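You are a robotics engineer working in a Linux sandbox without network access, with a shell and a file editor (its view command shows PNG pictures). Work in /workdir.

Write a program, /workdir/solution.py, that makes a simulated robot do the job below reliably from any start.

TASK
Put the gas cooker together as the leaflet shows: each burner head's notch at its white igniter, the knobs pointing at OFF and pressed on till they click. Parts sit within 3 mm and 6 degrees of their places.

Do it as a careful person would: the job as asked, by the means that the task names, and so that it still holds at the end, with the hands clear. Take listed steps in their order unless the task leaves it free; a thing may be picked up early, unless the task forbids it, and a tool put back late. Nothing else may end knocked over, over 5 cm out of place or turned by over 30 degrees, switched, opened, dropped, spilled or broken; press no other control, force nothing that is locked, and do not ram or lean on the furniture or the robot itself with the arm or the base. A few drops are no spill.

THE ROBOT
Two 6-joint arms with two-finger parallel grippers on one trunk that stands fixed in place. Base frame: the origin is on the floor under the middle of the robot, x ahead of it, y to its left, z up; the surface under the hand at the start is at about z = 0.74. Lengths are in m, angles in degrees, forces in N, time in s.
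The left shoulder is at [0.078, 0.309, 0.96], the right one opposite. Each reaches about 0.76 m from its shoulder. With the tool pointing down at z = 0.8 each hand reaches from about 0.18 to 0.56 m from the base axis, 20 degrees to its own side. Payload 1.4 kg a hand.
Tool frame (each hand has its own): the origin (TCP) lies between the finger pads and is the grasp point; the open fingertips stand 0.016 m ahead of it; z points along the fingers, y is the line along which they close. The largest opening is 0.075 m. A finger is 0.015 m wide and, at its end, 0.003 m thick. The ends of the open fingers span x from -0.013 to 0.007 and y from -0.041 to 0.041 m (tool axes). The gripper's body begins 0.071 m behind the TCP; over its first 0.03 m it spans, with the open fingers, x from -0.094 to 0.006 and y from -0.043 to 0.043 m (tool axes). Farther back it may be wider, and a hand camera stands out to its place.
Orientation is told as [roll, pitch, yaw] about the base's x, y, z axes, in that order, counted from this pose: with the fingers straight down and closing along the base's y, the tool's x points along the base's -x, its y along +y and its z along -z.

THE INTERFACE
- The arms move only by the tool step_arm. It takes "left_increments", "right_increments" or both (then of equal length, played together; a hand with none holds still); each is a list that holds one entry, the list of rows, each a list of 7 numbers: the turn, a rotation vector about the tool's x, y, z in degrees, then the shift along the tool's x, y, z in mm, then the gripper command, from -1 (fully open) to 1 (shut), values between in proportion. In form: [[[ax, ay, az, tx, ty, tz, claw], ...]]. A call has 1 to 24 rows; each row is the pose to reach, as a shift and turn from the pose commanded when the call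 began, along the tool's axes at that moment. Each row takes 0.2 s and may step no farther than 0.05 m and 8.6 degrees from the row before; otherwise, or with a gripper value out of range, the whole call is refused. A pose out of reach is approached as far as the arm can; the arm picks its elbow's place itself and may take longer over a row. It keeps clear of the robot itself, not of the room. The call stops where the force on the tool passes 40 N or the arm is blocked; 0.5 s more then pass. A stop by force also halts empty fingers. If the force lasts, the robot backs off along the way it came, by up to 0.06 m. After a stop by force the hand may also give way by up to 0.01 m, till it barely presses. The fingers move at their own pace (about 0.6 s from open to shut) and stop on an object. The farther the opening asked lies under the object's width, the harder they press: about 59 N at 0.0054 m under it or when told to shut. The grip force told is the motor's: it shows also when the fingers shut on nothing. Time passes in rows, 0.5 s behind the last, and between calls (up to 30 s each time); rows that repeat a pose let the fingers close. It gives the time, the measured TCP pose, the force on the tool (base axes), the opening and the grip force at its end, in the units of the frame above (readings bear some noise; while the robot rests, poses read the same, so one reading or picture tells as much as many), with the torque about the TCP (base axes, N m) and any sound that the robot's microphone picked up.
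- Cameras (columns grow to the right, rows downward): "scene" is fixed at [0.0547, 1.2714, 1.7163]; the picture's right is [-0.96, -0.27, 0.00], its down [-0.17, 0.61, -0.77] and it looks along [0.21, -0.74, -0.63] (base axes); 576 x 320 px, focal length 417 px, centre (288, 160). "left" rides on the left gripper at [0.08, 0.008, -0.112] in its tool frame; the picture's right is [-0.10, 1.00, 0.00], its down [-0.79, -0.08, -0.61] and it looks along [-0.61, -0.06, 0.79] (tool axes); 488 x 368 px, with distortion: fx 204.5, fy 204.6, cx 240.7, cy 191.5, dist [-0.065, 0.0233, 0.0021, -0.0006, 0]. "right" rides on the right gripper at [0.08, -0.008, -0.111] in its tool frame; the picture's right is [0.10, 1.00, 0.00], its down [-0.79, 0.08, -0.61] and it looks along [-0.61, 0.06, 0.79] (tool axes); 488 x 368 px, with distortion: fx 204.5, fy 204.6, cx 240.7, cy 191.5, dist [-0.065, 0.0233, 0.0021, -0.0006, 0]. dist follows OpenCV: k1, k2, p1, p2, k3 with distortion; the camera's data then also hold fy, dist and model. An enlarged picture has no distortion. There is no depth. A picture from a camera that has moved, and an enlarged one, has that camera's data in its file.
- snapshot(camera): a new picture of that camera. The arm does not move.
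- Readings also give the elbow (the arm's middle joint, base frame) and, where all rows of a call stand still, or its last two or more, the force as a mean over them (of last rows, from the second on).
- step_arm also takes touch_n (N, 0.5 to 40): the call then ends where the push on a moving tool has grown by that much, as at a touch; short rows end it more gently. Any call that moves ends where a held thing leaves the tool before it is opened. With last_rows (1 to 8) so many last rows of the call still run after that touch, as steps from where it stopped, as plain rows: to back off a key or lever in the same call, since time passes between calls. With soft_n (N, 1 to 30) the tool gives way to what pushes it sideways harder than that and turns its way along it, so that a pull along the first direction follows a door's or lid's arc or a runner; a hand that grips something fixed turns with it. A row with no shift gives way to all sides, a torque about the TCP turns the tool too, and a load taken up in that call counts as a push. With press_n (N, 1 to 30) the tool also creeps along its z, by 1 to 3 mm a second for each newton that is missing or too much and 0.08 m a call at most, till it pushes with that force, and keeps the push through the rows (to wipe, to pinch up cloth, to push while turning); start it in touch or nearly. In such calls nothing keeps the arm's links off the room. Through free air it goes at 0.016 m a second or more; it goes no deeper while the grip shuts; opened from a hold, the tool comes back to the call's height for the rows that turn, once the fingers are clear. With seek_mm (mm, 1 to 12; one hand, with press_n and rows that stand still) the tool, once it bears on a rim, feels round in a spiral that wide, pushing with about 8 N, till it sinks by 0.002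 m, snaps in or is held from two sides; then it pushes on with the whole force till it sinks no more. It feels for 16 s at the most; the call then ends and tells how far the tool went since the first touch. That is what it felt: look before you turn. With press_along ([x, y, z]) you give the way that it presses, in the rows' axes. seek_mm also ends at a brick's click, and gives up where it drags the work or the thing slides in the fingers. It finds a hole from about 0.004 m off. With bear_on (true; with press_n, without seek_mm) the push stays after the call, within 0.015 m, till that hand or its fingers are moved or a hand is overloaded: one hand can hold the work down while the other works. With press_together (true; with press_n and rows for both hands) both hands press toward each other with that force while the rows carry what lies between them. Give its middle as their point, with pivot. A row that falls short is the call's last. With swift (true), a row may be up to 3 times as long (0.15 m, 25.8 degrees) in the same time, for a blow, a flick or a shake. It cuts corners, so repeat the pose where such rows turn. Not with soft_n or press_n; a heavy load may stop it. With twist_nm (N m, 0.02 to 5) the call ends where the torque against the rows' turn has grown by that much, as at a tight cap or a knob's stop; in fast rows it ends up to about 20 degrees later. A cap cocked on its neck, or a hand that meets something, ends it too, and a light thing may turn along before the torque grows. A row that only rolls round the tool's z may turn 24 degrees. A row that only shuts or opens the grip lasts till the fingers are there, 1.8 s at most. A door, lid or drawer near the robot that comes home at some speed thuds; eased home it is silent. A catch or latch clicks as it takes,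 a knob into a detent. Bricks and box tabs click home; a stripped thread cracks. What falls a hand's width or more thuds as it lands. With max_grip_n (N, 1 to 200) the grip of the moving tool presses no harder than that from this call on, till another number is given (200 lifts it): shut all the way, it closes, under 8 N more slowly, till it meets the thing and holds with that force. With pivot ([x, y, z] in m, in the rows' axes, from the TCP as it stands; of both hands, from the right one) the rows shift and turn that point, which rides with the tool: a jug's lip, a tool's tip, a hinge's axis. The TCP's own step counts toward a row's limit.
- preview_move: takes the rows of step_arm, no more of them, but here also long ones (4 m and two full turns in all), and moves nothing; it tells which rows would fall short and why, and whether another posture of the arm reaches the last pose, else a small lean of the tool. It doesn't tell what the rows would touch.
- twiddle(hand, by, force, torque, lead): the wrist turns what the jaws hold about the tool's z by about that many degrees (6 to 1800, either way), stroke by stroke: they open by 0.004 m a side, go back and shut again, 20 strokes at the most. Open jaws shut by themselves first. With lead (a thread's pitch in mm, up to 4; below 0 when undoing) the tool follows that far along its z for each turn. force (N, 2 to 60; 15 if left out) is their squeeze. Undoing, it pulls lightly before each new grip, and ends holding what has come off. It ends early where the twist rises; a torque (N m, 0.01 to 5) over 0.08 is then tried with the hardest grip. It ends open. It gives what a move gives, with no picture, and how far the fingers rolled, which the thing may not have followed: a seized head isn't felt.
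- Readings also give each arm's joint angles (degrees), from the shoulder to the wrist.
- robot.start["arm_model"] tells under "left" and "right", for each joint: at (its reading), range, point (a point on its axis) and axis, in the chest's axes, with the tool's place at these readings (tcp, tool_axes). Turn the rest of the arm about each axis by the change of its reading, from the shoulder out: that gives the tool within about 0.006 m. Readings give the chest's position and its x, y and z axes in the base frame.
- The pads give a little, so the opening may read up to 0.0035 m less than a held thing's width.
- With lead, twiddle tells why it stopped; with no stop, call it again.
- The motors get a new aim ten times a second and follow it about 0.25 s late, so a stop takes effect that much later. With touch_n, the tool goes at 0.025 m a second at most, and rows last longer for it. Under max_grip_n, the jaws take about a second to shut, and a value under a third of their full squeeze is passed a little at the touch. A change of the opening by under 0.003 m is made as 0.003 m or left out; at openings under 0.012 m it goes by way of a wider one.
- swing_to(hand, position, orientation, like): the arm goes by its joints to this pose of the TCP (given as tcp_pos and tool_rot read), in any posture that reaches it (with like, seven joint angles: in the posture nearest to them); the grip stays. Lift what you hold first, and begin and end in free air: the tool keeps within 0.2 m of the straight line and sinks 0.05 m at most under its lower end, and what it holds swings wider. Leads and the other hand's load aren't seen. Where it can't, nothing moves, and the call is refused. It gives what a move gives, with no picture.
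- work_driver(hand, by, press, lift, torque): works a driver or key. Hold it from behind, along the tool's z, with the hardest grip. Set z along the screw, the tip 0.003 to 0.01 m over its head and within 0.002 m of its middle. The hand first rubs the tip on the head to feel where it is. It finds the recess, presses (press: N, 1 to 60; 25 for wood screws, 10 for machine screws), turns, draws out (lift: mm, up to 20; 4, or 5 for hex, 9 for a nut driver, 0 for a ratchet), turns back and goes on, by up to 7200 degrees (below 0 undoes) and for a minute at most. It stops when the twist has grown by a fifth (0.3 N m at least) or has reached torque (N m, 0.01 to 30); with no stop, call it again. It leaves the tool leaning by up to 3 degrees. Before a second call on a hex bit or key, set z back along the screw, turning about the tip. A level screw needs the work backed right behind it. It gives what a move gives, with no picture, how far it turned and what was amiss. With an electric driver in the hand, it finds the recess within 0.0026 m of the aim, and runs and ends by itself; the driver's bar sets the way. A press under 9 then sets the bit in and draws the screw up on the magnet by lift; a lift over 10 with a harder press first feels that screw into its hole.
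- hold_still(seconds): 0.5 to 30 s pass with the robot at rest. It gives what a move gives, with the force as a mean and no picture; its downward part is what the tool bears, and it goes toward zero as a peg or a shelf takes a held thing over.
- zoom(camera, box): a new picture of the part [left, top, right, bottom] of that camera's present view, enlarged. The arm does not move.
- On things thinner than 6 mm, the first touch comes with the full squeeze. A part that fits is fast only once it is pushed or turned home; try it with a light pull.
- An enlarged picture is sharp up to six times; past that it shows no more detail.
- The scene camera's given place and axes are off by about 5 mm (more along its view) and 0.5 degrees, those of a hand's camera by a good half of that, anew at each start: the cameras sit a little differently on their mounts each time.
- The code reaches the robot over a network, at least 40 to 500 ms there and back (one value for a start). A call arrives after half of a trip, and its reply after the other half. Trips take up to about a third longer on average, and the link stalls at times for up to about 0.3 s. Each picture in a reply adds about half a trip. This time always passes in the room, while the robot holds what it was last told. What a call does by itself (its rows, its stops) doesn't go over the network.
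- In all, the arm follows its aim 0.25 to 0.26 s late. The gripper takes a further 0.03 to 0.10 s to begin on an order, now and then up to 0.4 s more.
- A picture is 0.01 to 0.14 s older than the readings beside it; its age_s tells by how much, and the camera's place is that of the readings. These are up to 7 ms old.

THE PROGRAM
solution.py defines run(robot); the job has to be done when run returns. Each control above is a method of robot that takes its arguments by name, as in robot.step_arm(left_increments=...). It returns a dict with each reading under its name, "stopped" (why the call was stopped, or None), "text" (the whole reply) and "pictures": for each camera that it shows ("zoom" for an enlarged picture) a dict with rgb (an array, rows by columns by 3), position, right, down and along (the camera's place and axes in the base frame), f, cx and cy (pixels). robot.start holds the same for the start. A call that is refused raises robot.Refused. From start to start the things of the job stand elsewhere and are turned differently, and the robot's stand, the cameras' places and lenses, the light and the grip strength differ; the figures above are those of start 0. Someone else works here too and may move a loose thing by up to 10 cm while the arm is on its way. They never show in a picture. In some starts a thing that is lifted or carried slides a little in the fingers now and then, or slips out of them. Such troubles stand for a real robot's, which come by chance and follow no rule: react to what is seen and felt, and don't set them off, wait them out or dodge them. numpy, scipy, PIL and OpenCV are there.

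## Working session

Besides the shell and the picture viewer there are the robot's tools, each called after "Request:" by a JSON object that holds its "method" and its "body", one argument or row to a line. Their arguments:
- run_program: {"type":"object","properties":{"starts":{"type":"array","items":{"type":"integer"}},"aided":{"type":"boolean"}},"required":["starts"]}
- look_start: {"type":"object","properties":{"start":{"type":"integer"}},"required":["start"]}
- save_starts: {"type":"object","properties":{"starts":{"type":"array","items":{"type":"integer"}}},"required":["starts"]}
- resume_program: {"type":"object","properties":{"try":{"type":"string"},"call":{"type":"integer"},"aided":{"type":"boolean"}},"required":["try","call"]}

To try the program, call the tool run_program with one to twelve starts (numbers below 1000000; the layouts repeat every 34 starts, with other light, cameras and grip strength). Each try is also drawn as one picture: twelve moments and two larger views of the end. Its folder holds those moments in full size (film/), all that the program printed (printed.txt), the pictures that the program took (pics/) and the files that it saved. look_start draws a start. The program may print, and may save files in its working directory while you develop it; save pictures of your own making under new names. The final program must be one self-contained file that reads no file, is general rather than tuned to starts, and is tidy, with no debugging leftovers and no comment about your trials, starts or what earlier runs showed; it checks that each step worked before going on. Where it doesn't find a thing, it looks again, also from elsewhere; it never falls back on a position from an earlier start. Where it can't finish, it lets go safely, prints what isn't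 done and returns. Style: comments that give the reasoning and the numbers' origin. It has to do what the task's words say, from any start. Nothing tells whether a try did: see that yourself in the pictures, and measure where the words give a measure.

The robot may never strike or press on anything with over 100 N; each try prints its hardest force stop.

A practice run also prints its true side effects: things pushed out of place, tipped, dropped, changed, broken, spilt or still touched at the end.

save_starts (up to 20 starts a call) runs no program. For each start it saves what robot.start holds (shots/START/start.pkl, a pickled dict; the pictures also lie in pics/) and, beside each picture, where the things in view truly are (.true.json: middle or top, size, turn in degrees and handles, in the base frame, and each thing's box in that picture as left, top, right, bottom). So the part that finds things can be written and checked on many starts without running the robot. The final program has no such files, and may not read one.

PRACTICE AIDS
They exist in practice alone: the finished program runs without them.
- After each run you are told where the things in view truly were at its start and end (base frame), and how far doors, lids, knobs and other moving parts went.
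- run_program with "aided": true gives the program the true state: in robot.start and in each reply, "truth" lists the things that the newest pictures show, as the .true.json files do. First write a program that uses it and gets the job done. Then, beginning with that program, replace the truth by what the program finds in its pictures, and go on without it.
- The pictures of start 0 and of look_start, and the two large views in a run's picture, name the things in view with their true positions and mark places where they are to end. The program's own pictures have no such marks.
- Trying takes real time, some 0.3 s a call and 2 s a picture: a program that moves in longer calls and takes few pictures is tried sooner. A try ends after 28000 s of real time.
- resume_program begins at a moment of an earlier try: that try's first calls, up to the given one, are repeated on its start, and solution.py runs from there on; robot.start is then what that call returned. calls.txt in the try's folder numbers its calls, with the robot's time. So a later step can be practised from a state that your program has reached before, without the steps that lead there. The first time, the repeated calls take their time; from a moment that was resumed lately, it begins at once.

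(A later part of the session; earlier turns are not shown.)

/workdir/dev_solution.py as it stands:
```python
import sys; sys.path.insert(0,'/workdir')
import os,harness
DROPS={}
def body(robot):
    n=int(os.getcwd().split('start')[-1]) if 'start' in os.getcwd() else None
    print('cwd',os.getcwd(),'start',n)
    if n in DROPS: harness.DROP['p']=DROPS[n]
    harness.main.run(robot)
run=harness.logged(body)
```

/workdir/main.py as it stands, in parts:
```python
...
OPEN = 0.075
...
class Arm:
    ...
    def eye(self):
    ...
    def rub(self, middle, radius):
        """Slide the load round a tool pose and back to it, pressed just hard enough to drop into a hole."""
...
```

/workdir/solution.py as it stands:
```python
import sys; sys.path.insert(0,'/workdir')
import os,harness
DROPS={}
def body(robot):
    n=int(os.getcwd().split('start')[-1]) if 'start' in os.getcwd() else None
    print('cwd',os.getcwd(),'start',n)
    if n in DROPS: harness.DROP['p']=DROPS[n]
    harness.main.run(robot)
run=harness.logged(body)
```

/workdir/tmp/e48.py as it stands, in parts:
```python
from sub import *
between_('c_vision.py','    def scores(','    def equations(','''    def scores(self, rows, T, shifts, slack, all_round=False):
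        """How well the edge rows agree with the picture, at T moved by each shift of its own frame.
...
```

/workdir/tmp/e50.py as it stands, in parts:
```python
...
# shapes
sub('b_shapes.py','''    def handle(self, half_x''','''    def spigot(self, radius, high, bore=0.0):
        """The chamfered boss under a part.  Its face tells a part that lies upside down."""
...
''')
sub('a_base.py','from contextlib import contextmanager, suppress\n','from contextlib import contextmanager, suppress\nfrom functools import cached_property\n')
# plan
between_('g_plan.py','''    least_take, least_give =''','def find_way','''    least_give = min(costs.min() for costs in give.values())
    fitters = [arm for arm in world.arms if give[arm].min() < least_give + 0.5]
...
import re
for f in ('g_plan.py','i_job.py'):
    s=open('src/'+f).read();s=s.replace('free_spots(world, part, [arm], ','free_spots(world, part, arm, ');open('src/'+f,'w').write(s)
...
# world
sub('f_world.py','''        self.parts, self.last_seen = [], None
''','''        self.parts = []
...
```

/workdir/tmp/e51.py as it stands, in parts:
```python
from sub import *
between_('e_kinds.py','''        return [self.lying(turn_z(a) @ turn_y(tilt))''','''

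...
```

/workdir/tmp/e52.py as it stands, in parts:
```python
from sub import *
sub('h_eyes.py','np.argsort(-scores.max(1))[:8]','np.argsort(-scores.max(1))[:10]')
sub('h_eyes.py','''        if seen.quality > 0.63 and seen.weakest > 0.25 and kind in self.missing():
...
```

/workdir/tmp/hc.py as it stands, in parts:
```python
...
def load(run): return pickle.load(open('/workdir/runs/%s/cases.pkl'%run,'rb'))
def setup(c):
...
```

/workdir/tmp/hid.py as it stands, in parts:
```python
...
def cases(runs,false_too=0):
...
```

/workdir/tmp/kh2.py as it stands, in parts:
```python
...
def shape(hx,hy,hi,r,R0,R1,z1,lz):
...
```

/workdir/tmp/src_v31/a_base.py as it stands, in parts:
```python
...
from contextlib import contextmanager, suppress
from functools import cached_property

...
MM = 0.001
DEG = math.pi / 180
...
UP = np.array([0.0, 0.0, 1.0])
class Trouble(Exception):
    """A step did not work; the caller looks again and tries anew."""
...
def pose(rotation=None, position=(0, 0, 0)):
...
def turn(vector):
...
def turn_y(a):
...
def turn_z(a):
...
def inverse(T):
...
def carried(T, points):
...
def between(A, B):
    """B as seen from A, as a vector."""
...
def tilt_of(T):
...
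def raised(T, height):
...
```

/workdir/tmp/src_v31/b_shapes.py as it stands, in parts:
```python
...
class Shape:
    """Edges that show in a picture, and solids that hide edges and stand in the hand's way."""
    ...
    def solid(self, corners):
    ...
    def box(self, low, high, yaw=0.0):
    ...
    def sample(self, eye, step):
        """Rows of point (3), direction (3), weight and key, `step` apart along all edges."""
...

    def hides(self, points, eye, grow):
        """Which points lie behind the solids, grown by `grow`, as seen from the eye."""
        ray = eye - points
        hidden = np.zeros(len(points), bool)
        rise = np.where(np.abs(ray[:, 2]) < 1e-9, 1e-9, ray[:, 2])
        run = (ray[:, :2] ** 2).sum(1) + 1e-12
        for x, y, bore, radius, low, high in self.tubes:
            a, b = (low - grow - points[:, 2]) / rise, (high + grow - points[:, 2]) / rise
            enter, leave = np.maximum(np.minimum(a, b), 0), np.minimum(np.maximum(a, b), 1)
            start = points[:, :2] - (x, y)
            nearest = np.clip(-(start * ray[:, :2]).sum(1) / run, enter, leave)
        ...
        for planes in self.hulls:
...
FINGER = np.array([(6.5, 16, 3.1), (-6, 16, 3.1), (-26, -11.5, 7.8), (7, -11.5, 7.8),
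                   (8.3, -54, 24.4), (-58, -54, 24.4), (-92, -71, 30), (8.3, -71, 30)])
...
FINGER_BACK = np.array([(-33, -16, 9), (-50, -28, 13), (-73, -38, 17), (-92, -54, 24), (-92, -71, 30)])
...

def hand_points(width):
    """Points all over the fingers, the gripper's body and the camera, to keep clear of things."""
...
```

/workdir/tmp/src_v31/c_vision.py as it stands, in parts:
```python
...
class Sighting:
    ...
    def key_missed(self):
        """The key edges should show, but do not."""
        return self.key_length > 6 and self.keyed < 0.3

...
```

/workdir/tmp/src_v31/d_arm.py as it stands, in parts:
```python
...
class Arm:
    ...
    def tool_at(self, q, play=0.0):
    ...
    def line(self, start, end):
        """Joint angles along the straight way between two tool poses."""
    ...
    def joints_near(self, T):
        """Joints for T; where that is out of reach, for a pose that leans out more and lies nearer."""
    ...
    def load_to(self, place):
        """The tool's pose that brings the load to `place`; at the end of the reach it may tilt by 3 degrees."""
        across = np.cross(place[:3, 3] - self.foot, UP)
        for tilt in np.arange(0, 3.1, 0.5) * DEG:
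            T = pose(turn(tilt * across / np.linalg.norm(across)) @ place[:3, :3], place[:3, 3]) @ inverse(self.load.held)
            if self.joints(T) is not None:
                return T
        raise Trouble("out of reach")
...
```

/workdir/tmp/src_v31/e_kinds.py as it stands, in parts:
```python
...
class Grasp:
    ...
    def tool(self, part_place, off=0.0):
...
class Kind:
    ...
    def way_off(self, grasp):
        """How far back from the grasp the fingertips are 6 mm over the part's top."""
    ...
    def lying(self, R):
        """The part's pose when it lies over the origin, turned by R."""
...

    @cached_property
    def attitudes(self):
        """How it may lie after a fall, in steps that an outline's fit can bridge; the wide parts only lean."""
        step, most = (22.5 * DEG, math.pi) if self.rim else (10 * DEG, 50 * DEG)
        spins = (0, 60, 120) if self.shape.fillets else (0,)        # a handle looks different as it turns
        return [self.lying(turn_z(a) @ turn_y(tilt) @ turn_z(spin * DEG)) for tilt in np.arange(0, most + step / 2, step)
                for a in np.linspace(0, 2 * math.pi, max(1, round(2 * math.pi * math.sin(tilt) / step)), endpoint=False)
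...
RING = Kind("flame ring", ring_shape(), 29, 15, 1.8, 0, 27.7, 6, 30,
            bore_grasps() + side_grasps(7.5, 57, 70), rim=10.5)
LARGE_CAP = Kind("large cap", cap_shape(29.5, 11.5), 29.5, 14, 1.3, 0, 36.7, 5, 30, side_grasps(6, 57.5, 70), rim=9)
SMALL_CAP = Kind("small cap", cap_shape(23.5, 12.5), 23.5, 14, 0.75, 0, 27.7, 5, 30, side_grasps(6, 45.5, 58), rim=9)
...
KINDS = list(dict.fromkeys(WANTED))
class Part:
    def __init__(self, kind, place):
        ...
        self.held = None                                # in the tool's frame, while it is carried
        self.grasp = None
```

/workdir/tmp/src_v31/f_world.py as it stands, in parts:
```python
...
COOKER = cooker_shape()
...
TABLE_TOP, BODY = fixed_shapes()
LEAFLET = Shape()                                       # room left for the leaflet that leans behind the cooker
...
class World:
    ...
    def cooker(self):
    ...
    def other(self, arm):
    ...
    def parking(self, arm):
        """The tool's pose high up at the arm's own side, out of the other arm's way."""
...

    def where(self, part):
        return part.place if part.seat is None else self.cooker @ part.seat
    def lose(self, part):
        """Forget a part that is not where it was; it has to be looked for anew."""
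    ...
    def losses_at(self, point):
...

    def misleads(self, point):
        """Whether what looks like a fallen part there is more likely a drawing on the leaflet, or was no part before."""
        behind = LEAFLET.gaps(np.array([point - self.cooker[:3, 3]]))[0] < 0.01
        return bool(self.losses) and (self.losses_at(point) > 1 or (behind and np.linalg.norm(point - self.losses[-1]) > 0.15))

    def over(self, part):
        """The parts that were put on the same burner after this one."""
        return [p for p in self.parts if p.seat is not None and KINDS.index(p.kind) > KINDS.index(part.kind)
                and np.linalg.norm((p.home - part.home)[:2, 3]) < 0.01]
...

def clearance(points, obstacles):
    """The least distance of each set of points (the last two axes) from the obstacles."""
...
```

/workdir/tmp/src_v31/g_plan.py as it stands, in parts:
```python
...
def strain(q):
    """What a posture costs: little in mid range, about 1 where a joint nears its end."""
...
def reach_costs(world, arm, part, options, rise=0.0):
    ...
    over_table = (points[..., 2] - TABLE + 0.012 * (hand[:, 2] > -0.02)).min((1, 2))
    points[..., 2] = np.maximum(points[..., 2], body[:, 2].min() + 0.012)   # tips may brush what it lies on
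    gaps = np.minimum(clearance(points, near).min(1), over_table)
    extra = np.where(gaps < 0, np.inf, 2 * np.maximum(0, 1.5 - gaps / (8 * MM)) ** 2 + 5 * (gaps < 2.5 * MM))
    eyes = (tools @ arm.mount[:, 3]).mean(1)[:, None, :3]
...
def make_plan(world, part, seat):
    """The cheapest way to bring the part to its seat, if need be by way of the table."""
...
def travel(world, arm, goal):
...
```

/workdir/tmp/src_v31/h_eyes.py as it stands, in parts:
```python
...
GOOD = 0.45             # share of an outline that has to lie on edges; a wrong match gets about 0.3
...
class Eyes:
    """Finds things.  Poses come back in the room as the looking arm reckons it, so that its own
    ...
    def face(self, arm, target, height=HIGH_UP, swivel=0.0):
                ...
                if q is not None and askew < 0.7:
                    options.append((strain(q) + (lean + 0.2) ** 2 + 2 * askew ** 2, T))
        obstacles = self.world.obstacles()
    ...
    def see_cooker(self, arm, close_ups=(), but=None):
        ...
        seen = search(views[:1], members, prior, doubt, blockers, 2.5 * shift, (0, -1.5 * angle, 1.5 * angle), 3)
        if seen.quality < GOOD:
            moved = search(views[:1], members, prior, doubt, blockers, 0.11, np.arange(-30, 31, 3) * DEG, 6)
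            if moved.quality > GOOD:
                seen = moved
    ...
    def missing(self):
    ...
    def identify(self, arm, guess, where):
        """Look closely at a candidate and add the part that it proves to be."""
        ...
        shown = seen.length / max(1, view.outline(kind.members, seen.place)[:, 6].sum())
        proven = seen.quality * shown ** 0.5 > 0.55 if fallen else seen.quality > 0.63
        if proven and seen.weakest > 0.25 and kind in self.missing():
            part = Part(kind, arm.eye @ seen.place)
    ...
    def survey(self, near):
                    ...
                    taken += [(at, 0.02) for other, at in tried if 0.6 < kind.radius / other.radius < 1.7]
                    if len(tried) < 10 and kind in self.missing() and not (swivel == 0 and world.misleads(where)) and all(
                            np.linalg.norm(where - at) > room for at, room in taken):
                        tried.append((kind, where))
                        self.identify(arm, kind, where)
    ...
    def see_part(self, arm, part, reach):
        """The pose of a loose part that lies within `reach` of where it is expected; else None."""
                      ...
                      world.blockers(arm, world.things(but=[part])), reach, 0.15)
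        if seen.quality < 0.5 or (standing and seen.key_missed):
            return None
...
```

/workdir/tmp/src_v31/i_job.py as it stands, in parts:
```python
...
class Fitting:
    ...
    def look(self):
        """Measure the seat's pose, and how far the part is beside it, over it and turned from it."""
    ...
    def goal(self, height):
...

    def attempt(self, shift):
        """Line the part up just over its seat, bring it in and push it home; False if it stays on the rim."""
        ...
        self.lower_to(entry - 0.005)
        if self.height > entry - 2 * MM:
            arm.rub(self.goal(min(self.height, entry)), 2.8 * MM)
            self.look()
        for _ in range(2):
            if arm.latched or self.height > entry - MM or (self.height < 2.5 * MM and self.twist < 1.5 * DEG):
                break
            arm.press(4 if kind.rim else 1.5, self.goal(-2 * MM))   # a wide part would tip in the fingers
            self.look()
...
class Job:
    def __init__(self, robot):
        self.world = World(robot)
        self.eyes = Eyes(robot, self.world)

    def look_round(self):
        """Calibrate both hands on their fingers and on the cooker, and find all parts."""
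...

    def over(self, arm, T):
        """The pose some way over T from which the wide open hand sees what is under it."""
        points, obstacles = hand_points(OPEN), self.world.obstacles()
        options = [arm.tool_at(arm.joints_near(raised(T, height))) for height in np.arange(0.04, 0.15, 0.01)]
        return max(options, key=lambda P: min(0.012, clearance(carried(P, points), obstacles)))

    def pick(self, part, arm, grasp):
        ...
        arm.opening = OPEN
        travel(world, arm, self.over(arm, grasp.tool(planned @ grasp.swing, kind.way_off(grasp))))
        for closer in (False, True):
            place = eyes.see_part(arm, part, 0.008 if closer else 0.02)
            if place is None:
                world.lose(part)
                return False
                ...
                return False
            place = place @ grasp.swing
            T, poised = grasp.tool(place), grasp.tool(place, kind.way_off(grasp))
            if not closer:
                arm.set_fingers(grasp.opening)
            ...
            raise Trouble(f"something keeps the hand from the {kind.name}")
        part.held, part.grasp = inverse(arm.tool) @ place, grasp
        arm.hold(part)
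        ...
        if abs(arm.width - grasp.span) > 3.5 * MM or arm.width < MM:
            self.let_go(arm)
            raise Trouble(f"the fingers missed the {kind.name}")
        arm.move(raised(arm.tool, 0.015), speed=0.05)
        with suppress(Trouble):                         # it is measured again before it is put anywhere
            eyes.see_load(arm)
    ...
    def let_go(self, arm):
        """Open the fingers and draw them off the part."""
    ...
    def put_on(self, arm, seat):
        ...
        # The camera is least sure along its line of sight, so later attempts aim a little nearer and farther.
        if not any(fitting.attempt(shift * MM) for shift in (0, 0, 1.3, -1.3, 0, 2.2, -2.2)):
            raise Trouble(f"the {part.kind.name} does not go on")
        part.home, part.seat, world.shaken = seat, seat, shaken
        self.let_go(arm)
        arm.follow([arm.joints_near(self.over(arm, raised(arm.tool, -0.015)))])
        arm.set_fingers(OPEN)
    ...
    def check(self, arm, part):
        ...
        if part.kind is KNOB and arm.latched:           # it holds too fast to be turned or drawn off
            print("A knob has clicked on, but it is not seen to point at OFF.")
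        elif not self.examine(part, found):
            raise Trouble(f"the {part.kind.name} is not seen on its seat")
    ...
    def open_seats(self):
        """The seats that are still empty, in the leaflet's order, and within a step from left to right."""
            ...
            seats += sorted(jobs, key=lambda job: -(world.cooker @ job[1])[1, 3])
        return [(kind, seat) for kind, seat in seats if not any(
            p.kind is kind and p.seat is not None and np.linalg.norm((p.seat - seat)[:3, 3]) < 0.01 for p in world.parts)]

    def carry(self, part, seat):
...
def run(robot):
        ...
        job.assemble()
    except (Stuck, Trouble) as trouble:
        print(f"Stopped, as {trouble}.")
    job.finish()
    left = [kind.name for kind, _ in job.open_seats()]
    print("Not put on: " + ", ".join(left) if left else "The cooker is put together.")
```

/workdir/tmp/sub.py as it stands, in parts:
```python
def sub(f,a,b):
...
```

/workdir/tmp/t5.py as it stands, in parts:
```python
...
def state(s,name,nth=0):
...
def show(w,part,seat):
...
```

```bash
cd /workdir && cat > tmp/e53.py <<'EOF'
from sub import *
sub('a_base.py','from functools import cached_property','from functools import cached_property, lru_cache')
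sub('b_shapes.py','''    def hides(self, points, eye, grow):''','''    @cached_property
    def edge_points(self):
        ends = [end for line in self.lines for end in line[:2]]
        return np.vstack([self.sample(UP, 6 * MM)[:, :3], *ends])

    def hides(self, points, eye, grow):''')
sub('b_shapes.py','''def hand_points(width):''','''@lru_cache(maxsize=32)
def hand_solids(width):
    """The fingers and the gripper's body, as the corners of other things meet them."""
    s = Shape()
    for side in (-1, 1):
        for rows in (FINGER[:4], np.vstack([FINGER[[2, 3, 4, 7]], FINGER_BACK])):
            s.solid([(x, side * (width / MM / 2 + y), z) for x, z, thick in rows for y in (0, thick)])
    s.box((-94, -43, -101), (6, 43, -71))
    return s


def hand_points(width):''')
sub('g_plan.py','''    points[..., 2] = np.maximum(points[..., 2], body[:, 2].min() + 0.012)   # tips may brush what it lies on
    gaps = np.minimum(clearance(points, near).min(1), over_table)
''','''    floor = body[:, 2].min() + 0.012                    # the tips may brush what the part lies on
    points[..., 2] = np.maximum(points[..., 2], floor)
    gaps = np.minimum(clearance(points, near).min(1), over_table)
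    # A corner may also poke a finger's face, between the hand's points.
    edges = np.vstack([middle + UP] + [carried(inverse(back), shape.edge_points) for shape, back in near])
    edges = edges[(np.linalg.norm((edges - middle)[:, :2], axis=1) < 0.14) & (edges[:, 2] > floor)]
    poking = (edges - tools[:, 0, None, :3, 3]) @ tools[:, 0, :3, :3]
    gaps = np.minimum(gaps, clearance(poking, [(hand_solids(grasp.opening), np.eye(4))]))
''')
sub('f_world.py','''    def misleads(self, point):
        """Whether what looks like a fallen part there is more likely a drawing on the leaflet, or was no part before."""
        behind = LEAFLET.gaps(np.array([point - self.cooker[:3, 3]]))[0] < 0.01
        return bool(self.losses) and (self.losses_at(point) > 1 or (behind and np.linalg.norm(point - self.losses[-1]) > 0.15))
''','''    def misleads(self, point, eye):
        """Whether what looks like a fallen part there was no part before, or is rather a drawing on the leaflet."""
        if not self.losses:
            return False
        beyond = point + np.linspace(0, 0.3, 7)[:, None] * (point - eye)
        beyond = beyond[(np.cumsum(COOKER.gaps(carried(inverse(self.cooker), beyond)) < 0) == 0)]
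        drawn = (LEAFLET.gaps(beyond - self.cooker[:3, 3]) < 0.01).any()
        return self.losses_at(point) > 1 or (drawn and np.linalg.norm(point - self.losses[-1]) > 0.15)
''')
sub('e_kinds.py','''        self.grasp = None

''','''        self.grasp = None

    def in_sight(self, eye):
        """The share of the loose part that the robot's platform leaves visible to a camera at this pose."""
        return 1 - BODY.hides(carried(self.place, self.kind.points), eye[:3, 3], 0).mean()

''') if False else None
sub('f_world.py','''def clearance(points, obstacles):''','''def in_sight(part, eye):
    """The share of a loose part that the robot's platform leaves visible to a camera at this pose."""
    return 1 - BODY.hides(carried(part.place, part.kind.points), eye[:3, 3], 0).mean()


def clearance(points, obstacles):''')
sub('h_eyes.py','''                    if len(tried) < 10 and kind in self.missing() and not (swivel == 0 and world.misleads(where)) and all(
                            np.linalg.norm(where - at) > room for at, room in taken):
''','''                    new = all(np.linalg.norm(where - at) > room for at, room in taken)
                    later = swivel == 0 and world.misleads(where, arm.eye[:3, 3])
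                    if new and not later and len(tried) < 10 and kind in self.missing():
''')
sub('h_eyes.py','''        if seen.quality < 0.5 or (standing and seen.key_missed):''','''        if seen.quality < 0.5 or (seen.key_missed if standing else seen.weakest < 0.15):''')
sub('h_eyes.py','''        if seen.quality < GOOD:
            raise Trouble(f"the {part.kind.name} is not seen in the fingers")
''','''        # In the hand's shadow its edges may be faint; a weak match counts where it tells nothing new.
        change = between(part.held, arm.mount @ seen.place)
        if seen.quality < (0.3 if (np.abs(change) < [MM] * 3 + [2 * DEG] * 3).all() else GOOD):
            raise Trouble(f"the {part.kind.name} is not seen in the fingers")
''')
sub('h_eyes.py','''                    options.append((strain(q) + (lean + 0.2) ** 2 + 2 * askew ** 2, T))''','''                    hidden = BODY.hides(target[None], (T @ arm.mount)[:3, 3], 5 * MM)[0]
                    options.append((strain(q) + (lean + 0.2) ** 2 + 2 * askew ** 2 + hidden, T))''')
sub('i_job.py','''    def over(self, arm, T):
        """The pose some way over T from which the wide open hand sees what is under it."""
        points, obstacles = hand_points(OPEN), self.world.obstacles()
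        options = [arm.tool_at(arm.joints_near(raised(T, height))) for height in np.arange(0.04, 0.15, 0.01)]
        return max(options, key=lambda P: min(0.012, clearance(carried(P, points), obstacles)))
''','''    def over(self, arm, T, part):
        """The pose some way over T that leaves the wide open hand 12 mm of room and the part in its sight."""
        points, obstacles = hand_points(OPEN), self.world.obstacles()
        options = [arm.tool_at(arm.joints_near(raised(T, height))) for height in np.arange(0.04, 0.15, 0.01)]
        return max(options, key=lambda P: (min(0.012, clearance(carried(P, points), obstacles)),
                                           min(0.8, in_sight(part, P @ arm.mount))))
''')
sub('i_job.py','''        travel(world, arm, self.over(arm, grasp.tool(planned @ grasp.swing, kind.way_off(grasp))))
        for closer in (False, True):
            place = eyes.see_part(arm, part, 0.008 if closer else 0.02)
            if place is None:
''','''        travel(world, arm, self.over(arm, grasp.tool(planned @ grasp.swing, kind.way_off(grasp)), part))
        place = planned
        for closer in (False, True):
            if in_sight(part, arm.eye) > 0.4:           # else the last look has to do
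                place = eyes.see_part(arm, part, 0.008 if closer else 0.02)
            if place is None:
''')
sub('i_job.py','''            place = place @ grasp.swing
            T, poised = grasp.tool(place), grasp.tool(place, kind.way_off(grasp))
''','''            T, poised = (grasp.tool(place @ grasp.swing, off) for off in (0, kind.way_off(grasp)))
''')
sub('i_job.py','''        part.held, part.grasp = inverse(arm.tool) @ place, grasp''','''        part.held, part.grasp = inverse(arm.tool) @ place @ grasp.swing, grasp''')
sub('i_job.py','''            self.let_go(arm)
            raise Trouble(f"the fingers missed the {kind.name}")''','''            self.let_go(arm)
            if place is planned:                        # it was never in sight
                world.lose(part)
            raise Trouble(f"the fingers missed the {kind.name}")''')
sub('i_job.py','''self.over(arm, raised(arm.tool, -0.015)))])''','''self.over(arm, raised(arm.tool, -0.015), part))])''')
sub('i_job.py','''    def attempt(self, shift):''','''    def attempt(self, shift, rubbing):''')
sub('i_job.py','''        if self.height > entry - 2 * MM:
            arm.rub(self.goal(min(self.height, entry)), 2.8 * MM)
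            self.look()
        for _ in range(2):
            if arm.latched or self.height > entry - MM or (self.height < 2.5 * MM and self.twist < 1.5 * DEG):
                break
''','''        if rubbing and self.height > entry - 2 * MM:
            arm.rub(self.goal(min(self.height, entry)), 2.8 * MM)
            self.look()
        for _ in range(2):
            on_rim = self.height > (entry - MM if rubbing or self.aside > 2 * MM else entry + 2 * MM)
            if arm.latched or on_rim or (self.height < 2.5 * MM and self.twist < 1.5 * DEG):
                break
''')
sub('i_job.py','''        if not any(fitting.attempt(shift * MM) for shift in (0, 0, 1.3, -1.3, 0, 2.2, -2.2)):
''','''        # Rubbing on a head rolls it round in its cup, so what goes on a head relies on its chamfer at first.
        on_head = part.kind in (RING, LARGE_CAP, SMALL_CAP)
        if not any(fitting.attempt(shift * MM, rubbing=k > 3 or not on_head)
                   for k, shift in enumerate((0, 0, 1.3, -1.3, 0, 2.2, -2.2))):
''')
EOF
export PYTHONPATH=$PYTHONPATH:tmp; python tmp/e53.py && ./build.sh && python tmp/plan.py 4 8 10 12 23 27
```

```text
4 4s small cap: L1.8 l12 e131/72 r32/68
8 5s large head: L2.3 l25 e96/89 r-62/110 | knob: L2.8 l12 e138/45 r38/-106
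10 6s large head: L2.5 l0 e86/69 r-74/-28 | small head: L2.5* l12 e142/98 r31/6 > L0.4 l24 e140/76 r-11/-4 | flame ring: L2.4 l0 e110/65 r24/-19 | large cap: L2.6 l12 e154/72 r-71/67 | knob: R6.1 l0 e76/56 r48/48
12 7s flame ring: L5.0 l6 e136/101 r28/2 | large cap: L2.4 l0 e148/92 r-61/0 | knob: L5.3* l25 e149/78 r-53/26 > L0.3 l12 e119/74 r-39/-8
23 9s small head: L2.5* l25 e125/82 r0/0 > L0.1 l12 e128/56 r0/-5 | flame ring: L2.6 l42 e54/130 r-7/-2 | large cap: L3.1 l12 e148/74 r59/-61 | knob: L7.2* l12 e148/127 r-51/-83 > L0.5 l12 e126/121 r79/-26
27 4s 
```

```bash
cd /workdir && export PYTHONPATH=$PYTHONPATH:tmp; cat > tmp/t11.py <<'EOF'
from t5 import *
for s,n,k in ((10,'large cap',0),(10,'knob',0),(10,'knob',1),(12,'knob',0),(23,'knob',0)):
    w,p,seat=state(s,n,k);print(s,end=' ');show(w,p,seat)
    pl=make_plan(w,p,seat);a=pl.arm;T=pl.grasp.tool(p.place)
    print('     sight',[round(in_sight(p,raised(T,h)@a.mount),2) for h in (0,.03,.07,.12,.17)],'parking',w.parking(w.other(a))[:3,3],'seat' if pl.seat is not None else 'spot')
EOF
python tmp/t11.py; python tmp/plan.py 0 1 2 3 5 6 7 9 11 13 14 15 16 17 18 19 20 21 22 24 25 26 28 29 30 31 32 33 | cut -c1-250
```

```text
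10 large cap [0.232 0.252 0.74 ] cost 2.584103363634786 left q [  9.374  13.341 154.323  16.169  11.38  -71.243] heading 81.00000000000001 z [-0.033 -0.205 -0.978] x [-0.153 -0.966  0.208] cooker [ 0.431  0.106 -1.588]
    ['COOKER'] [0.431 0.106 0.802] gap 16.1 [-67.25 -51.   -35.5 ]
    ['BODY'] [0. 0. 0.] gap 6.1 [  8.3  65.  -71. ]
     sight [np.float64(1.0), np.float64(1.0), np.float64(1.0), np.float64(1.0), np.float64(1.0)] parking [ 0.29  -0.398  0.99 ] seat
10 knob [0.233 0.173 0.74 ] cost 1.3096117664813587 left q [-37.569  11.779 149.772   9.533   8.064  41.801] heading -80.0 z [ 0.036 -0.205 -0.978] x [-0.17   0.963 -0.208] cooker [ 0.431  0.106 -1.588]
    ['COOKER'] [0.431 0.106 0.802] gap 19.8 [-82.5  44.5 -46. ]
    ['BODY'] [0. 0. 0.] gap 12.6 [  8.3 -54.  -71. ]
     sight [np.float64(1.0), np.float64(1.0), np.float64(1.0), np.float64(1.0), np.float64(1.0)] parking [ 0.29  -0.398  0.99 ] seat
10 knob [0.197 0.108 0.74 ] cost 6.087035047275533 right q [67.053 53.403 76.336 50.26   0.    48.053] heading 19.000000000000004 z [ 0.  0. -1.] x [-0.946 -0.326 -0.   ] cooker [ 0.431  0.106 -1.588]
    ['COOKER'] [0.431 0.106 0.802] gap 15.5 [-87.25 -34.75 -50.  ]
    ['BODY'] [0. 0. 0.] gap 3.5 [  91.  -23. -105.]
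     sight [np.float64(0.0), np.float64(0.0), np.float64(0.0), np.float64(0.4), np.float64(0.68)] parking [0.289 0.4   0.99 ] seat
12 knob [0.244 0.324 0.74 ] cost 1.446328692709956 left q [ -6.336   8.167 157.213  14.62    0.     93.664] heading -100.00000000000001 z [-0. -0. -1.] x [ 0.174  0.985 -0.   ] cooker [0.424 0.267 1.536]
    ['COOKER'] [0.424 0.267 0.802] gap 10.7 [  8.3  48.4 -54. ]
    ['BODY'] [0. 0. 0.] gap 13.3 [-92.   -52.5  -66.75]
     sight [np.float64(1.0), np.float64(1.0), np.float64(1.0), np.float64(1.0), np.float64(1.0)] parking [ 0.31 -0.29  0.99] seat
23 knob [0.186 0.183 0.74 ] cost 7.218533364805111 left q [-21.409  16.108 148.013  23.267   9.482 -51.795] heading 30.999999999999993 z [-0.178 -0.107 -0.978] x [-0.838 -0.504  0.208] cooker [ 0.431  0.136 -1.501]
    ['COOKER'] [0.431 0.136 0.802] gap 6.5 [-92.   -38.   -58.25]
    ['BODY'] [0. 0. 0.] gap 8.2 [  8.3  36.9 -54. ]
     sight [np.float64(0.0), np.float64(0.0), np.float64(0.19), np.float64(0.52), np.float64(0.69)] parking [ 0.289 -0.4    0.99 ] spot
0 4s 
1 5s 
2 8s large head: R2.4* l0 e97/55 r-38/48 > L0.4 l24 e68/58 r-20/13 | small head: L3.0* l0 e126/86 r-49/58 > L0.9 l34 e122/66 r-25/21 | small cap: L1.9 l34 e144/69 r0/2
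3 5s large head: R3.2* l12 e49/96 r-21/60 > L0.9 l34 e56/59 r-28/20 | flame ring: L1.9 l34 e98/62 r-11/2 | large cap: L1.9 l34 e145/60 r5/2 | small cap: R2.7 l48 e121/53 r3/0
5 12s small head: L2.0* l0 e136/112 r-40/36 > L0.0 l0 e113/64 r-43/35 | knob: L2.7 l34 e130/67 r-80/22 | knob: R4.1* l12 e51/107 r-39/50 > L1.8 l34 e114/61 r-10/13
6 11s large head: R3.0* l0 e70/82 r61/-58 > L0.9 l34 e100/54 r23/-14 | small head: L3.3* l0 e107/95 r64/-48 > L1.2 l42 e141/65 r6/-4 | flame ring: L2.0 l34 e122/54 r4/4 | large cap: L2.0 l34 e147/52 r0/4 | small cap: L2.3 l42 e153/64 r-2/-4 | pan sup
7 4s small head: L2.9* l0 e94/102 r-48/59 > L0.9 l34 e134/62 r-25/17 | small cap: L1.9 l34 e149/63 r2/-1 | pan support: R1.9 l48 e55/75 r-43/-8
9 4s flame ring: L2.0 l24 e58/86 r7/3
11 3s flame ring: L1.9 l34 e129/57 r0/-3 | large cap: L1.9 l34 e141/55 r4/-3 | knob: L4.4 l48 e146/54 r54/-21 | knob: L5.4 l48 e134/40 r65/-10
13 12s pan support: L6.2 l55 e52/124 r-3/-40 | knob: L5.0* l12 e124/106 r7/-88 > L2.5 l34 e114/48 r78/-17 | knob: L4.7* l12 e146/97 r98/-3 > L2.1 l34 e151/49 r5/2
14 4s small head: L3.9* l12 e65/91 r-48/66 > L1.7 l48 e134/56 r-20/14 | flame ring: L2.3 l34 e126/49 r-1/-3 | large cap: L2.3 l42 e147/69 r-3/-2 | small cap: L2.7 l48 e132/60 r-3/-1 | pan support: L1.9 l48 e55/74 r22/42
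15 4s 
16 4s large head: L1.8 l34 e49/51 r-94/34 | small head: L3.4* l0 e93/79 r-50/69 > L1.3 l42 e123/55 r-24/5 | flame ring: L1.9 l34 e113/61 r3/-4 | large cap: L2.2 l34 e67/60 r70/-4 | small cap: L2.3 l42 e138/54 r3/-2 | pan support: L2.1 l48 e57/83 r36/
17 4s flame ring: L1.9 l34 e126/63 r-1/2 | large cap: L1.9 l34 e139/62 r-2/2 | small cap: L2.3 l42 e147/68 r3/2
18 4s small head: L3.3* l0 e96/109 r56/-54 > L1.2 l42 e151/59 r8/-8 | small cap: L2.3 l42 e143/59 r3/0 | pan support: L2.0 l48 e46/100 r6/34
19 4s tray: R2.5 l43 e148/109 r-31/-71
20 4s knob: L2.0 l24 e136/111 r77/-59
21 4s 
22 4s large cap: L2.0 l12 e143/62 r-88/-76 | pan support: L2.8 l50 e53/129 r34/-35
24 11s large head: R2.9* l24 e62/95 r19/-27 > L0.4 l24 e99/65 r29/-22 | pan support: L3.1 l55 e49/111 r-7/-39 | pan support: R2.4 l50 e115/55 r-24/-4
25 12s pan support: L1.9 l48 e57/108 r-1/49 | knob: L5.5* l12 e137/73 r112/8 > L2.6 l42 e144/63 r0/-13 | knob: L5.4* l12 e114/90 r-12/99 > L2.8 l42 e102/57 r-79/-3
26 4s 
28 4s small cap: L1.9 l34 e151/60 r-3/2
29 3s large cap: L2.7 l48 e50/113 r11/0
30 4s tray: L2.2 l42 e109/113 r96/66 | flame ring: L1.8 l12 e109/54 r72/85
31 3s small head: L2.6 l48 e112/53 r103/-10 | flame ring: L1.9 l34 e119/66 r3/4 | large cap: L1.9 l34 e144/65 r0/4 | small cap: L2.7 l48 e164/55 r9/-2
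32 6s large head: R2.5* l0 e94/55 r42/-54 > L0.4 l24 e121/60 r12/-20 | small head: L2.9* l0 e106/93 r-35/60 > L0.8 l34 e127/62 r-24/17 | small cap: L1.9 l34 e142/64 r-3/-1
33 5s small head: L2.5* l0 e79/102 r-35/52 > L0.4 l24 e124/60 r-31/10
```

```bash
cd /workdir && export PYTHONPATH=$PYTHONPATH:tmp; grep -c 'in_sight' main.py; ls runs | sed 's/_start.*//' | uniq | tail -8 | paste -sd' '; ls runs/*/cases.pkl | xargs ls -la | awk '$5>1000{print $NF}' | cut -d/ -f2 | paste -sd' '; cat tmp/hc.py; cat tmp/hid2.py | head -30
```

```text
3
024 025 026 027 028 029 030 031
023_start11 023_start13 023_start25 023_start29 023_start30 023_start5 023_start7 029_start1 029_start12 029_start16 029_start2 029_start23 029_start24 029_start3 029_start8 029_start9 031_start40 031_start57 031_start58
"""replay hunt cases offline:  python tmp/hc.py RUN [cand|id] [n...]"""
import sys,time
from thaw import *
import kh
def load(run): return pickle.load(open('/workdir/runs/%s/cases.pkl'%run,'rb'))
def setup(c):
    w=thaw(c['world']);arm=[a for a in w.arms if a.name==c['arm']][0]
    arm.picture=lambda *a,**k: kh.V(c['pic'])
    return w,arm,Eyes(None,w)
if __name__=='__main__':
    run=sys.argv[1];what=sys.argv[2];ns=list(map(int,sys.argv[3:]));ims=[]
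    for c in load(run):
        if c['what']!=what or (ns and c['n'] not in ns): continue
        w,arm,e=setup(c);t0=time.time()
        if what=='cand':
            r=e.candidates(arm,*c['args'])
            print(c['n'],' '.join('%s:%.2f@%.2f,%.2f,%.2f/t%.0f'%(x[1].name.replace(' ','_'),x[0],*x[2],tilt_of(x[3][0])/DEG) for x in r[:5]),len(r),'%.0fs'%(time.time()-t0))
        else:
            res=[];_l=main.locate
            def loc(view,kind,*a,**k):
                s=_l(view,kind,*a,**k);res.append((kind,s,view,a[2]));return s
            main.locate=loc;m=len(w.parts);g,where,poses=c['args']
            e.identify(arm,K[g],where,poses);main.locate=_l
            res.sort(key=lambda r:-r[1].quality)
            print(c['n'],g,where,' '.join('%s:%.2f/%.2f/t%.0f/L%.0f/s%.2f'%(k.name.replace(' ','_'),s.quality,s.keyed,tilt_of(arm.eye@s.place)/DEG,s.length,s.weakest) for k,s,*_ in res[:4]),'->',[(p.kind.name,p.place[:3,3].round(3).tolist(),round(tilt_of(p.place)/DEG)) for p in w.parts[m:]])
            k,s,v,bl=[r for r in res if r[0] is K[g]][0];ims.append(kh.ov(v,k.members,s.place,bl,'%d %s %.2f'%(c['n'],k.name,s.quality),1))
    if ims:
        ims=ims[:12];ims+=[ims[0]*0]*(-len(ims)%3)
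        cv2.imwrite('/workdir/tmp/m.png',np.vstack([np.hstack(ims[i:i+3]) for i in range(0,len(ims),3)]))
from hid import *
for run,c,w,arm,e,t in cases(sys.argv[2:],int(sys.argv[1])):
    g,where=c['args'][:2];m=len(w.parts);res=[];_l=main.locate
    if t is not None and g!='knob': continue
    def loc(view,kind,*a,**k):
        s=_l(view,kind,*a,**k);res.append((kind,s));return s
    main.locate=loc;e.identify(arm,K[g],where);main.locate=_l
    k,s=max(res,key=lambda r:r[1].length*(r[1].quality-.5)*(r[1].weakest>.25))
    if t is not None or (s.quality>.5 and s.weakest>.25): print('TRUE ' if t else 'false',run,c['n'],g,where,'leaflet' if LEAFLET.gaps(np.array([where-w.cooker[:3,3]]))[0]<.01 else '','%s:%.2f/t%.0f/L%.0f/w%.2f'%(k.name,s.quality,tilt_of(arm.eye@s.place)/DEG,s.length,s.weakest),flush=True)
```

```bash
cd /workdir && cp dev_solution.py solution.py && export PYTHONPATH=$PYTHONPATH:tmp; cat > tmp/hid3.py <<'EOF'
from hid import *
def stat(run,c,w,arm,e,tag):
    g,where=c['args'][:2];m=len(w.parts);res=[];_l=main.locate
    def loc(view,kind,*a,**k):
        s=_l(view,kind,*a,**k);res.append((kind,s));return s
    main.locate=loc;e.identify(arm,K[g],where);main.locate=_l
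    k,s=max(res,key=lambda r:r[1].length*(r[1].quality-.5)*(r[1].weakest>.25))
    if len(w.parts)>m: print(tag,run,c['n'],'%s q%.2f t%.0f L%.0f w%.2f keyed %.2f/%.0f'%(k.name,s.quality,tilt_of(arm.eye@s.place)/DEG,s.length,s.weakest,s.keyed,s.key_length),'MISSED' if s.key_missed else '','misleads' if (w.losses.append(np.array([.2,.2,.74])) or w.misleads(where,arm.eye[:3,3])) else '',flush=True)
for run,c,w,arm,e,t in cases(sys.argv[1:]):
    if K[c['args'][0]].folds: stat(run,c,w,arm,e,'TRUE t%.0f'%t.get('tilt',0))
for c in load('031_start57'):
    if c['what']=='id' and c['args'][1][0]>.5 and c['n']>680 and c['n']<900: stat('57',c,*setup(c),'false')
EOF
python tmp/hid3.py 023_start11 023_start13 023_start25 023_start29 023_start30 023_start5 023_start7 029_start1 029_start12 029_start16 029_start2 029_start23 029_start24 029_start3 029_start8 029_start9 2>&1 | tail -45
```

```text
TRUE t0 023_start11 470 knob q0.94 t0 L208 w0.84 keyed 0.93/48  
TRUE t0 023_start13 308 knob q0.90 t0 L184 w0.70 keyed 0.89/42  
TRUE t0 023_start30 303 pan support q0.75 t1 L721 w0.70 keyed 0.73/319  
TRUE t0 029_start1 729 knob q0.91 t0 L185 w0.82 keyed 0.93/41  
TRUE t0 029_start16 128 large head q0.71 t0 L342 w0.61 keyed 0.84/22  
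TRUE t0 029_start2 437 knob q0.87 t0 L148 w0.71 keyed 0.89/34  
TRUE t0 029_start23 345 knob q0.88 t0 L198 w0.64 keyed 0.91/48  
TRUE t0 029_start24 149 large head q0.92 t1 L353 w0.83 keyed 0.89/26  
TRUE t0 029_start24 182 large head q0.90 t0 L337 w0.81 keyed 0.88/26  
TRUE t160 029_start24 242 small head q0.69 t159 L348 w0.58 keyed 0.58/24  
TRUE t41 029_start3 207 small head q0.82 t40 L219 w0.29 keyed 0.86/32  
TRUE t0 029_start3 239 small head q0.94 t0 L310 w0.83 keyed 0.86/26  
TRUE t0 029_start9 217 large head q0.92 t0 L366 w0.82 keyed 0.85/26  
TRUE t0 029_start9 817 knob q0.80 t0 L191 w0.71 keyed 0.91/42  
TRUE t20 029_start9 834 knob q0.79 t20 L178 w0.59 keyed 0.77/43  
TRUE t133 029_start9 890 knob q0.60 t133 L174 w0.35 keyed 0.25/8 MISSED 
TRUE t133 029_start9 903 knob q0.60 t133 L174 w0.40 keyed 0.11/4  
false 57 705 knob q0.57 t48 L181 w0.41 keyed 0.00/44 MISSED misleads
false 57 871 knob q0.61 t50 L202 w0.35 keyed 0.09/44 MISSED misleads
```

```bash
cd /workdir && export PYTHONPATH=$PYTHONPATH:tmp; cat > tmp/e54.py <<'EOF'
from sub import *
sub('c_vision.py','return self.key_length > 6 and self.keyed < 0.3','return self.key_length > 12 and self.keyed < 0.3')
sub('h_eyes.py','''        proven = seen.quality * shown ** 0.5 > 0.55 if fallen else seen.quality > 0.63
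''','''        proven = (seen.quality * shown ** 0.5 > 0.55 and not seen.key_missed) if fallen else seen.quality > 0.63
''')
EOF
python tmp/e54.py; ./build.sh; awk 'length>120{print FILENAME":"FNR": "length": "$0}' src/*.py
```

```text
src/d_arm.py:112: 122:             T = pose(turn(tilt * across / np.linalg.norm(across)) @ place[:3, :3], place[:3, 3]) @ inverse(self.load.held)
src/e_kinds.py:110: 121:         return [self.lying(turn_z(a) @ turn_y(tilt) @ turn_z(spin * DEG)) for tilt in np.arange(0, most + step / 2, step)
src/f_world.py:120: 122:         return [(COOKER, np.eye(4))] + [(p.kind.shape, p.seat) for p in self.parts if p.seat is not None and p is not but]
src/i_job.py:276: 122:             p.kind is kind and p.seat is not None and np.linalg.norm((p.seat - seat)[:3, 3]) < 0.01 for p in world.parts)]
```

```bash
cd /workdir && export PYTHONPATH=$PYTHONPATH:tmp; cat > tmp/e55.py <<'EOF'
from sub import *
sub('d_arm.py','''        across = np.cross(place[:3, 3] - self.foot, UP)
        for tilt in np.arange(0, 3.1, 0.5) * DEG:
            T = pose(turn(tilt * across / np.linalg.norm(across)) @ place[:3, :3], place[:3, 3]) @ inverse(self.load.held)
''','''        across = np.cross(place[:3, 3] - self.foot, UP)
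        across /= np.linalg.norm(across)
        for tilt in np.arange(0, 3.1, 0.5) * DEG:
            T = pose(turn(tilt * across) @ place[:3, :3], place[:3, 3]) @ inverse(self.load.held)
''')
sub('e_kinds.py','''        return [self.lying(turn_z(a) @ turn_y(tilt) @ turn_z(spin * DEG)) for tilt in np.arange(0, most + step / 2, step)
''','''        return [self.lying(turn_z(a) @ turn_y(tilt) @ turn_z(spin * DEG))
                for tilt in np.arange(0, most + step / 2, step)
''')
sub('f_world.py','''    def where(self, part):''','''    def seated(self):
        return [p for p in self.parts if p.seat is not None]

    def where(self, part):''')
sub('f_world.py','''[(p.kind.shape, p.seat) for p in self.parts if p.seat is not None and p is not but]''','''[(p.kind.shape, p.seat) for p in self.seated() if p is not but]''')
sub('f_world.py','''[p for p in self.parts if p.seat is not None and KINDS.index(p.kind) > KINDS.index(part.kind)''','''[p for p in self.seated() if KINDS.index(p.kind) > KINDS.index(part.kind)''')
sub('i_job.py','''        return [(kind, seat) for kind, seat in seats if not any(
            p.kind is kind and p.seat is not None and np.linalg.norm((p.seat - seat)[:3, 3]) < 0.01 for p in world.parts)]
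''','''        return [(kind, seat) for kind, seat in seats
                if not any(p.kind is kind and np.linalg.norm((p.seat - seat)[:3, 3]) < 0.01 for p in world.seated())]
''')
sub('i_job.py','''        self.eyes = Eyes(robot, self.world)
''','''        self.eyes = Eyes(robot, self.world)
        self.faults = []                                # what is amiss and cannot be mended
''')
sub('i_job.py','''            print("A knob has clicked on, but it is not seen to point at OFF.")
''','''            self.faults.append("A knob has clicked on, but it is not seen to point at OFF.")
''')
sub('i_job.py','''    except (Stuck, Trouble) as trouble:''','''    except (Stuck, Trouble, robot.Refused) as trouble:''')
sub('i_job.py','''    left = [kind.name for kind, _ in job.open_seats()]
    print("Not put on: " + ", ".join(left) if left else "The cooker is put together.")''','''    undone = job.faults + [f"Not put on: {kind.name}." for kind, _ in job.open_seats()]
    print("\\n".join(undone) or "The cooker is put together.")''')
EOF
python tmp/e55.py; ./build.sh; awk 'length>120{print FILENAME":"FNR": "length": "$0}' src/*.py; python tmp/plan.py 10; cmp solution.py dev_solution.py
```

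```text
10 6s large head: L2.5 l0 e86/69 r-74/-28 | small head: L2.5* l12 e142/98 r31/6 > L0.4 l24 e140/76 r-11/-4 | flame ring: L2.4 l0 e110/65 r24/-19 | large cap: L2.6 l12 e154/72 r-71/67 | knob: R6.1 l0 e76/56 r48/48
```

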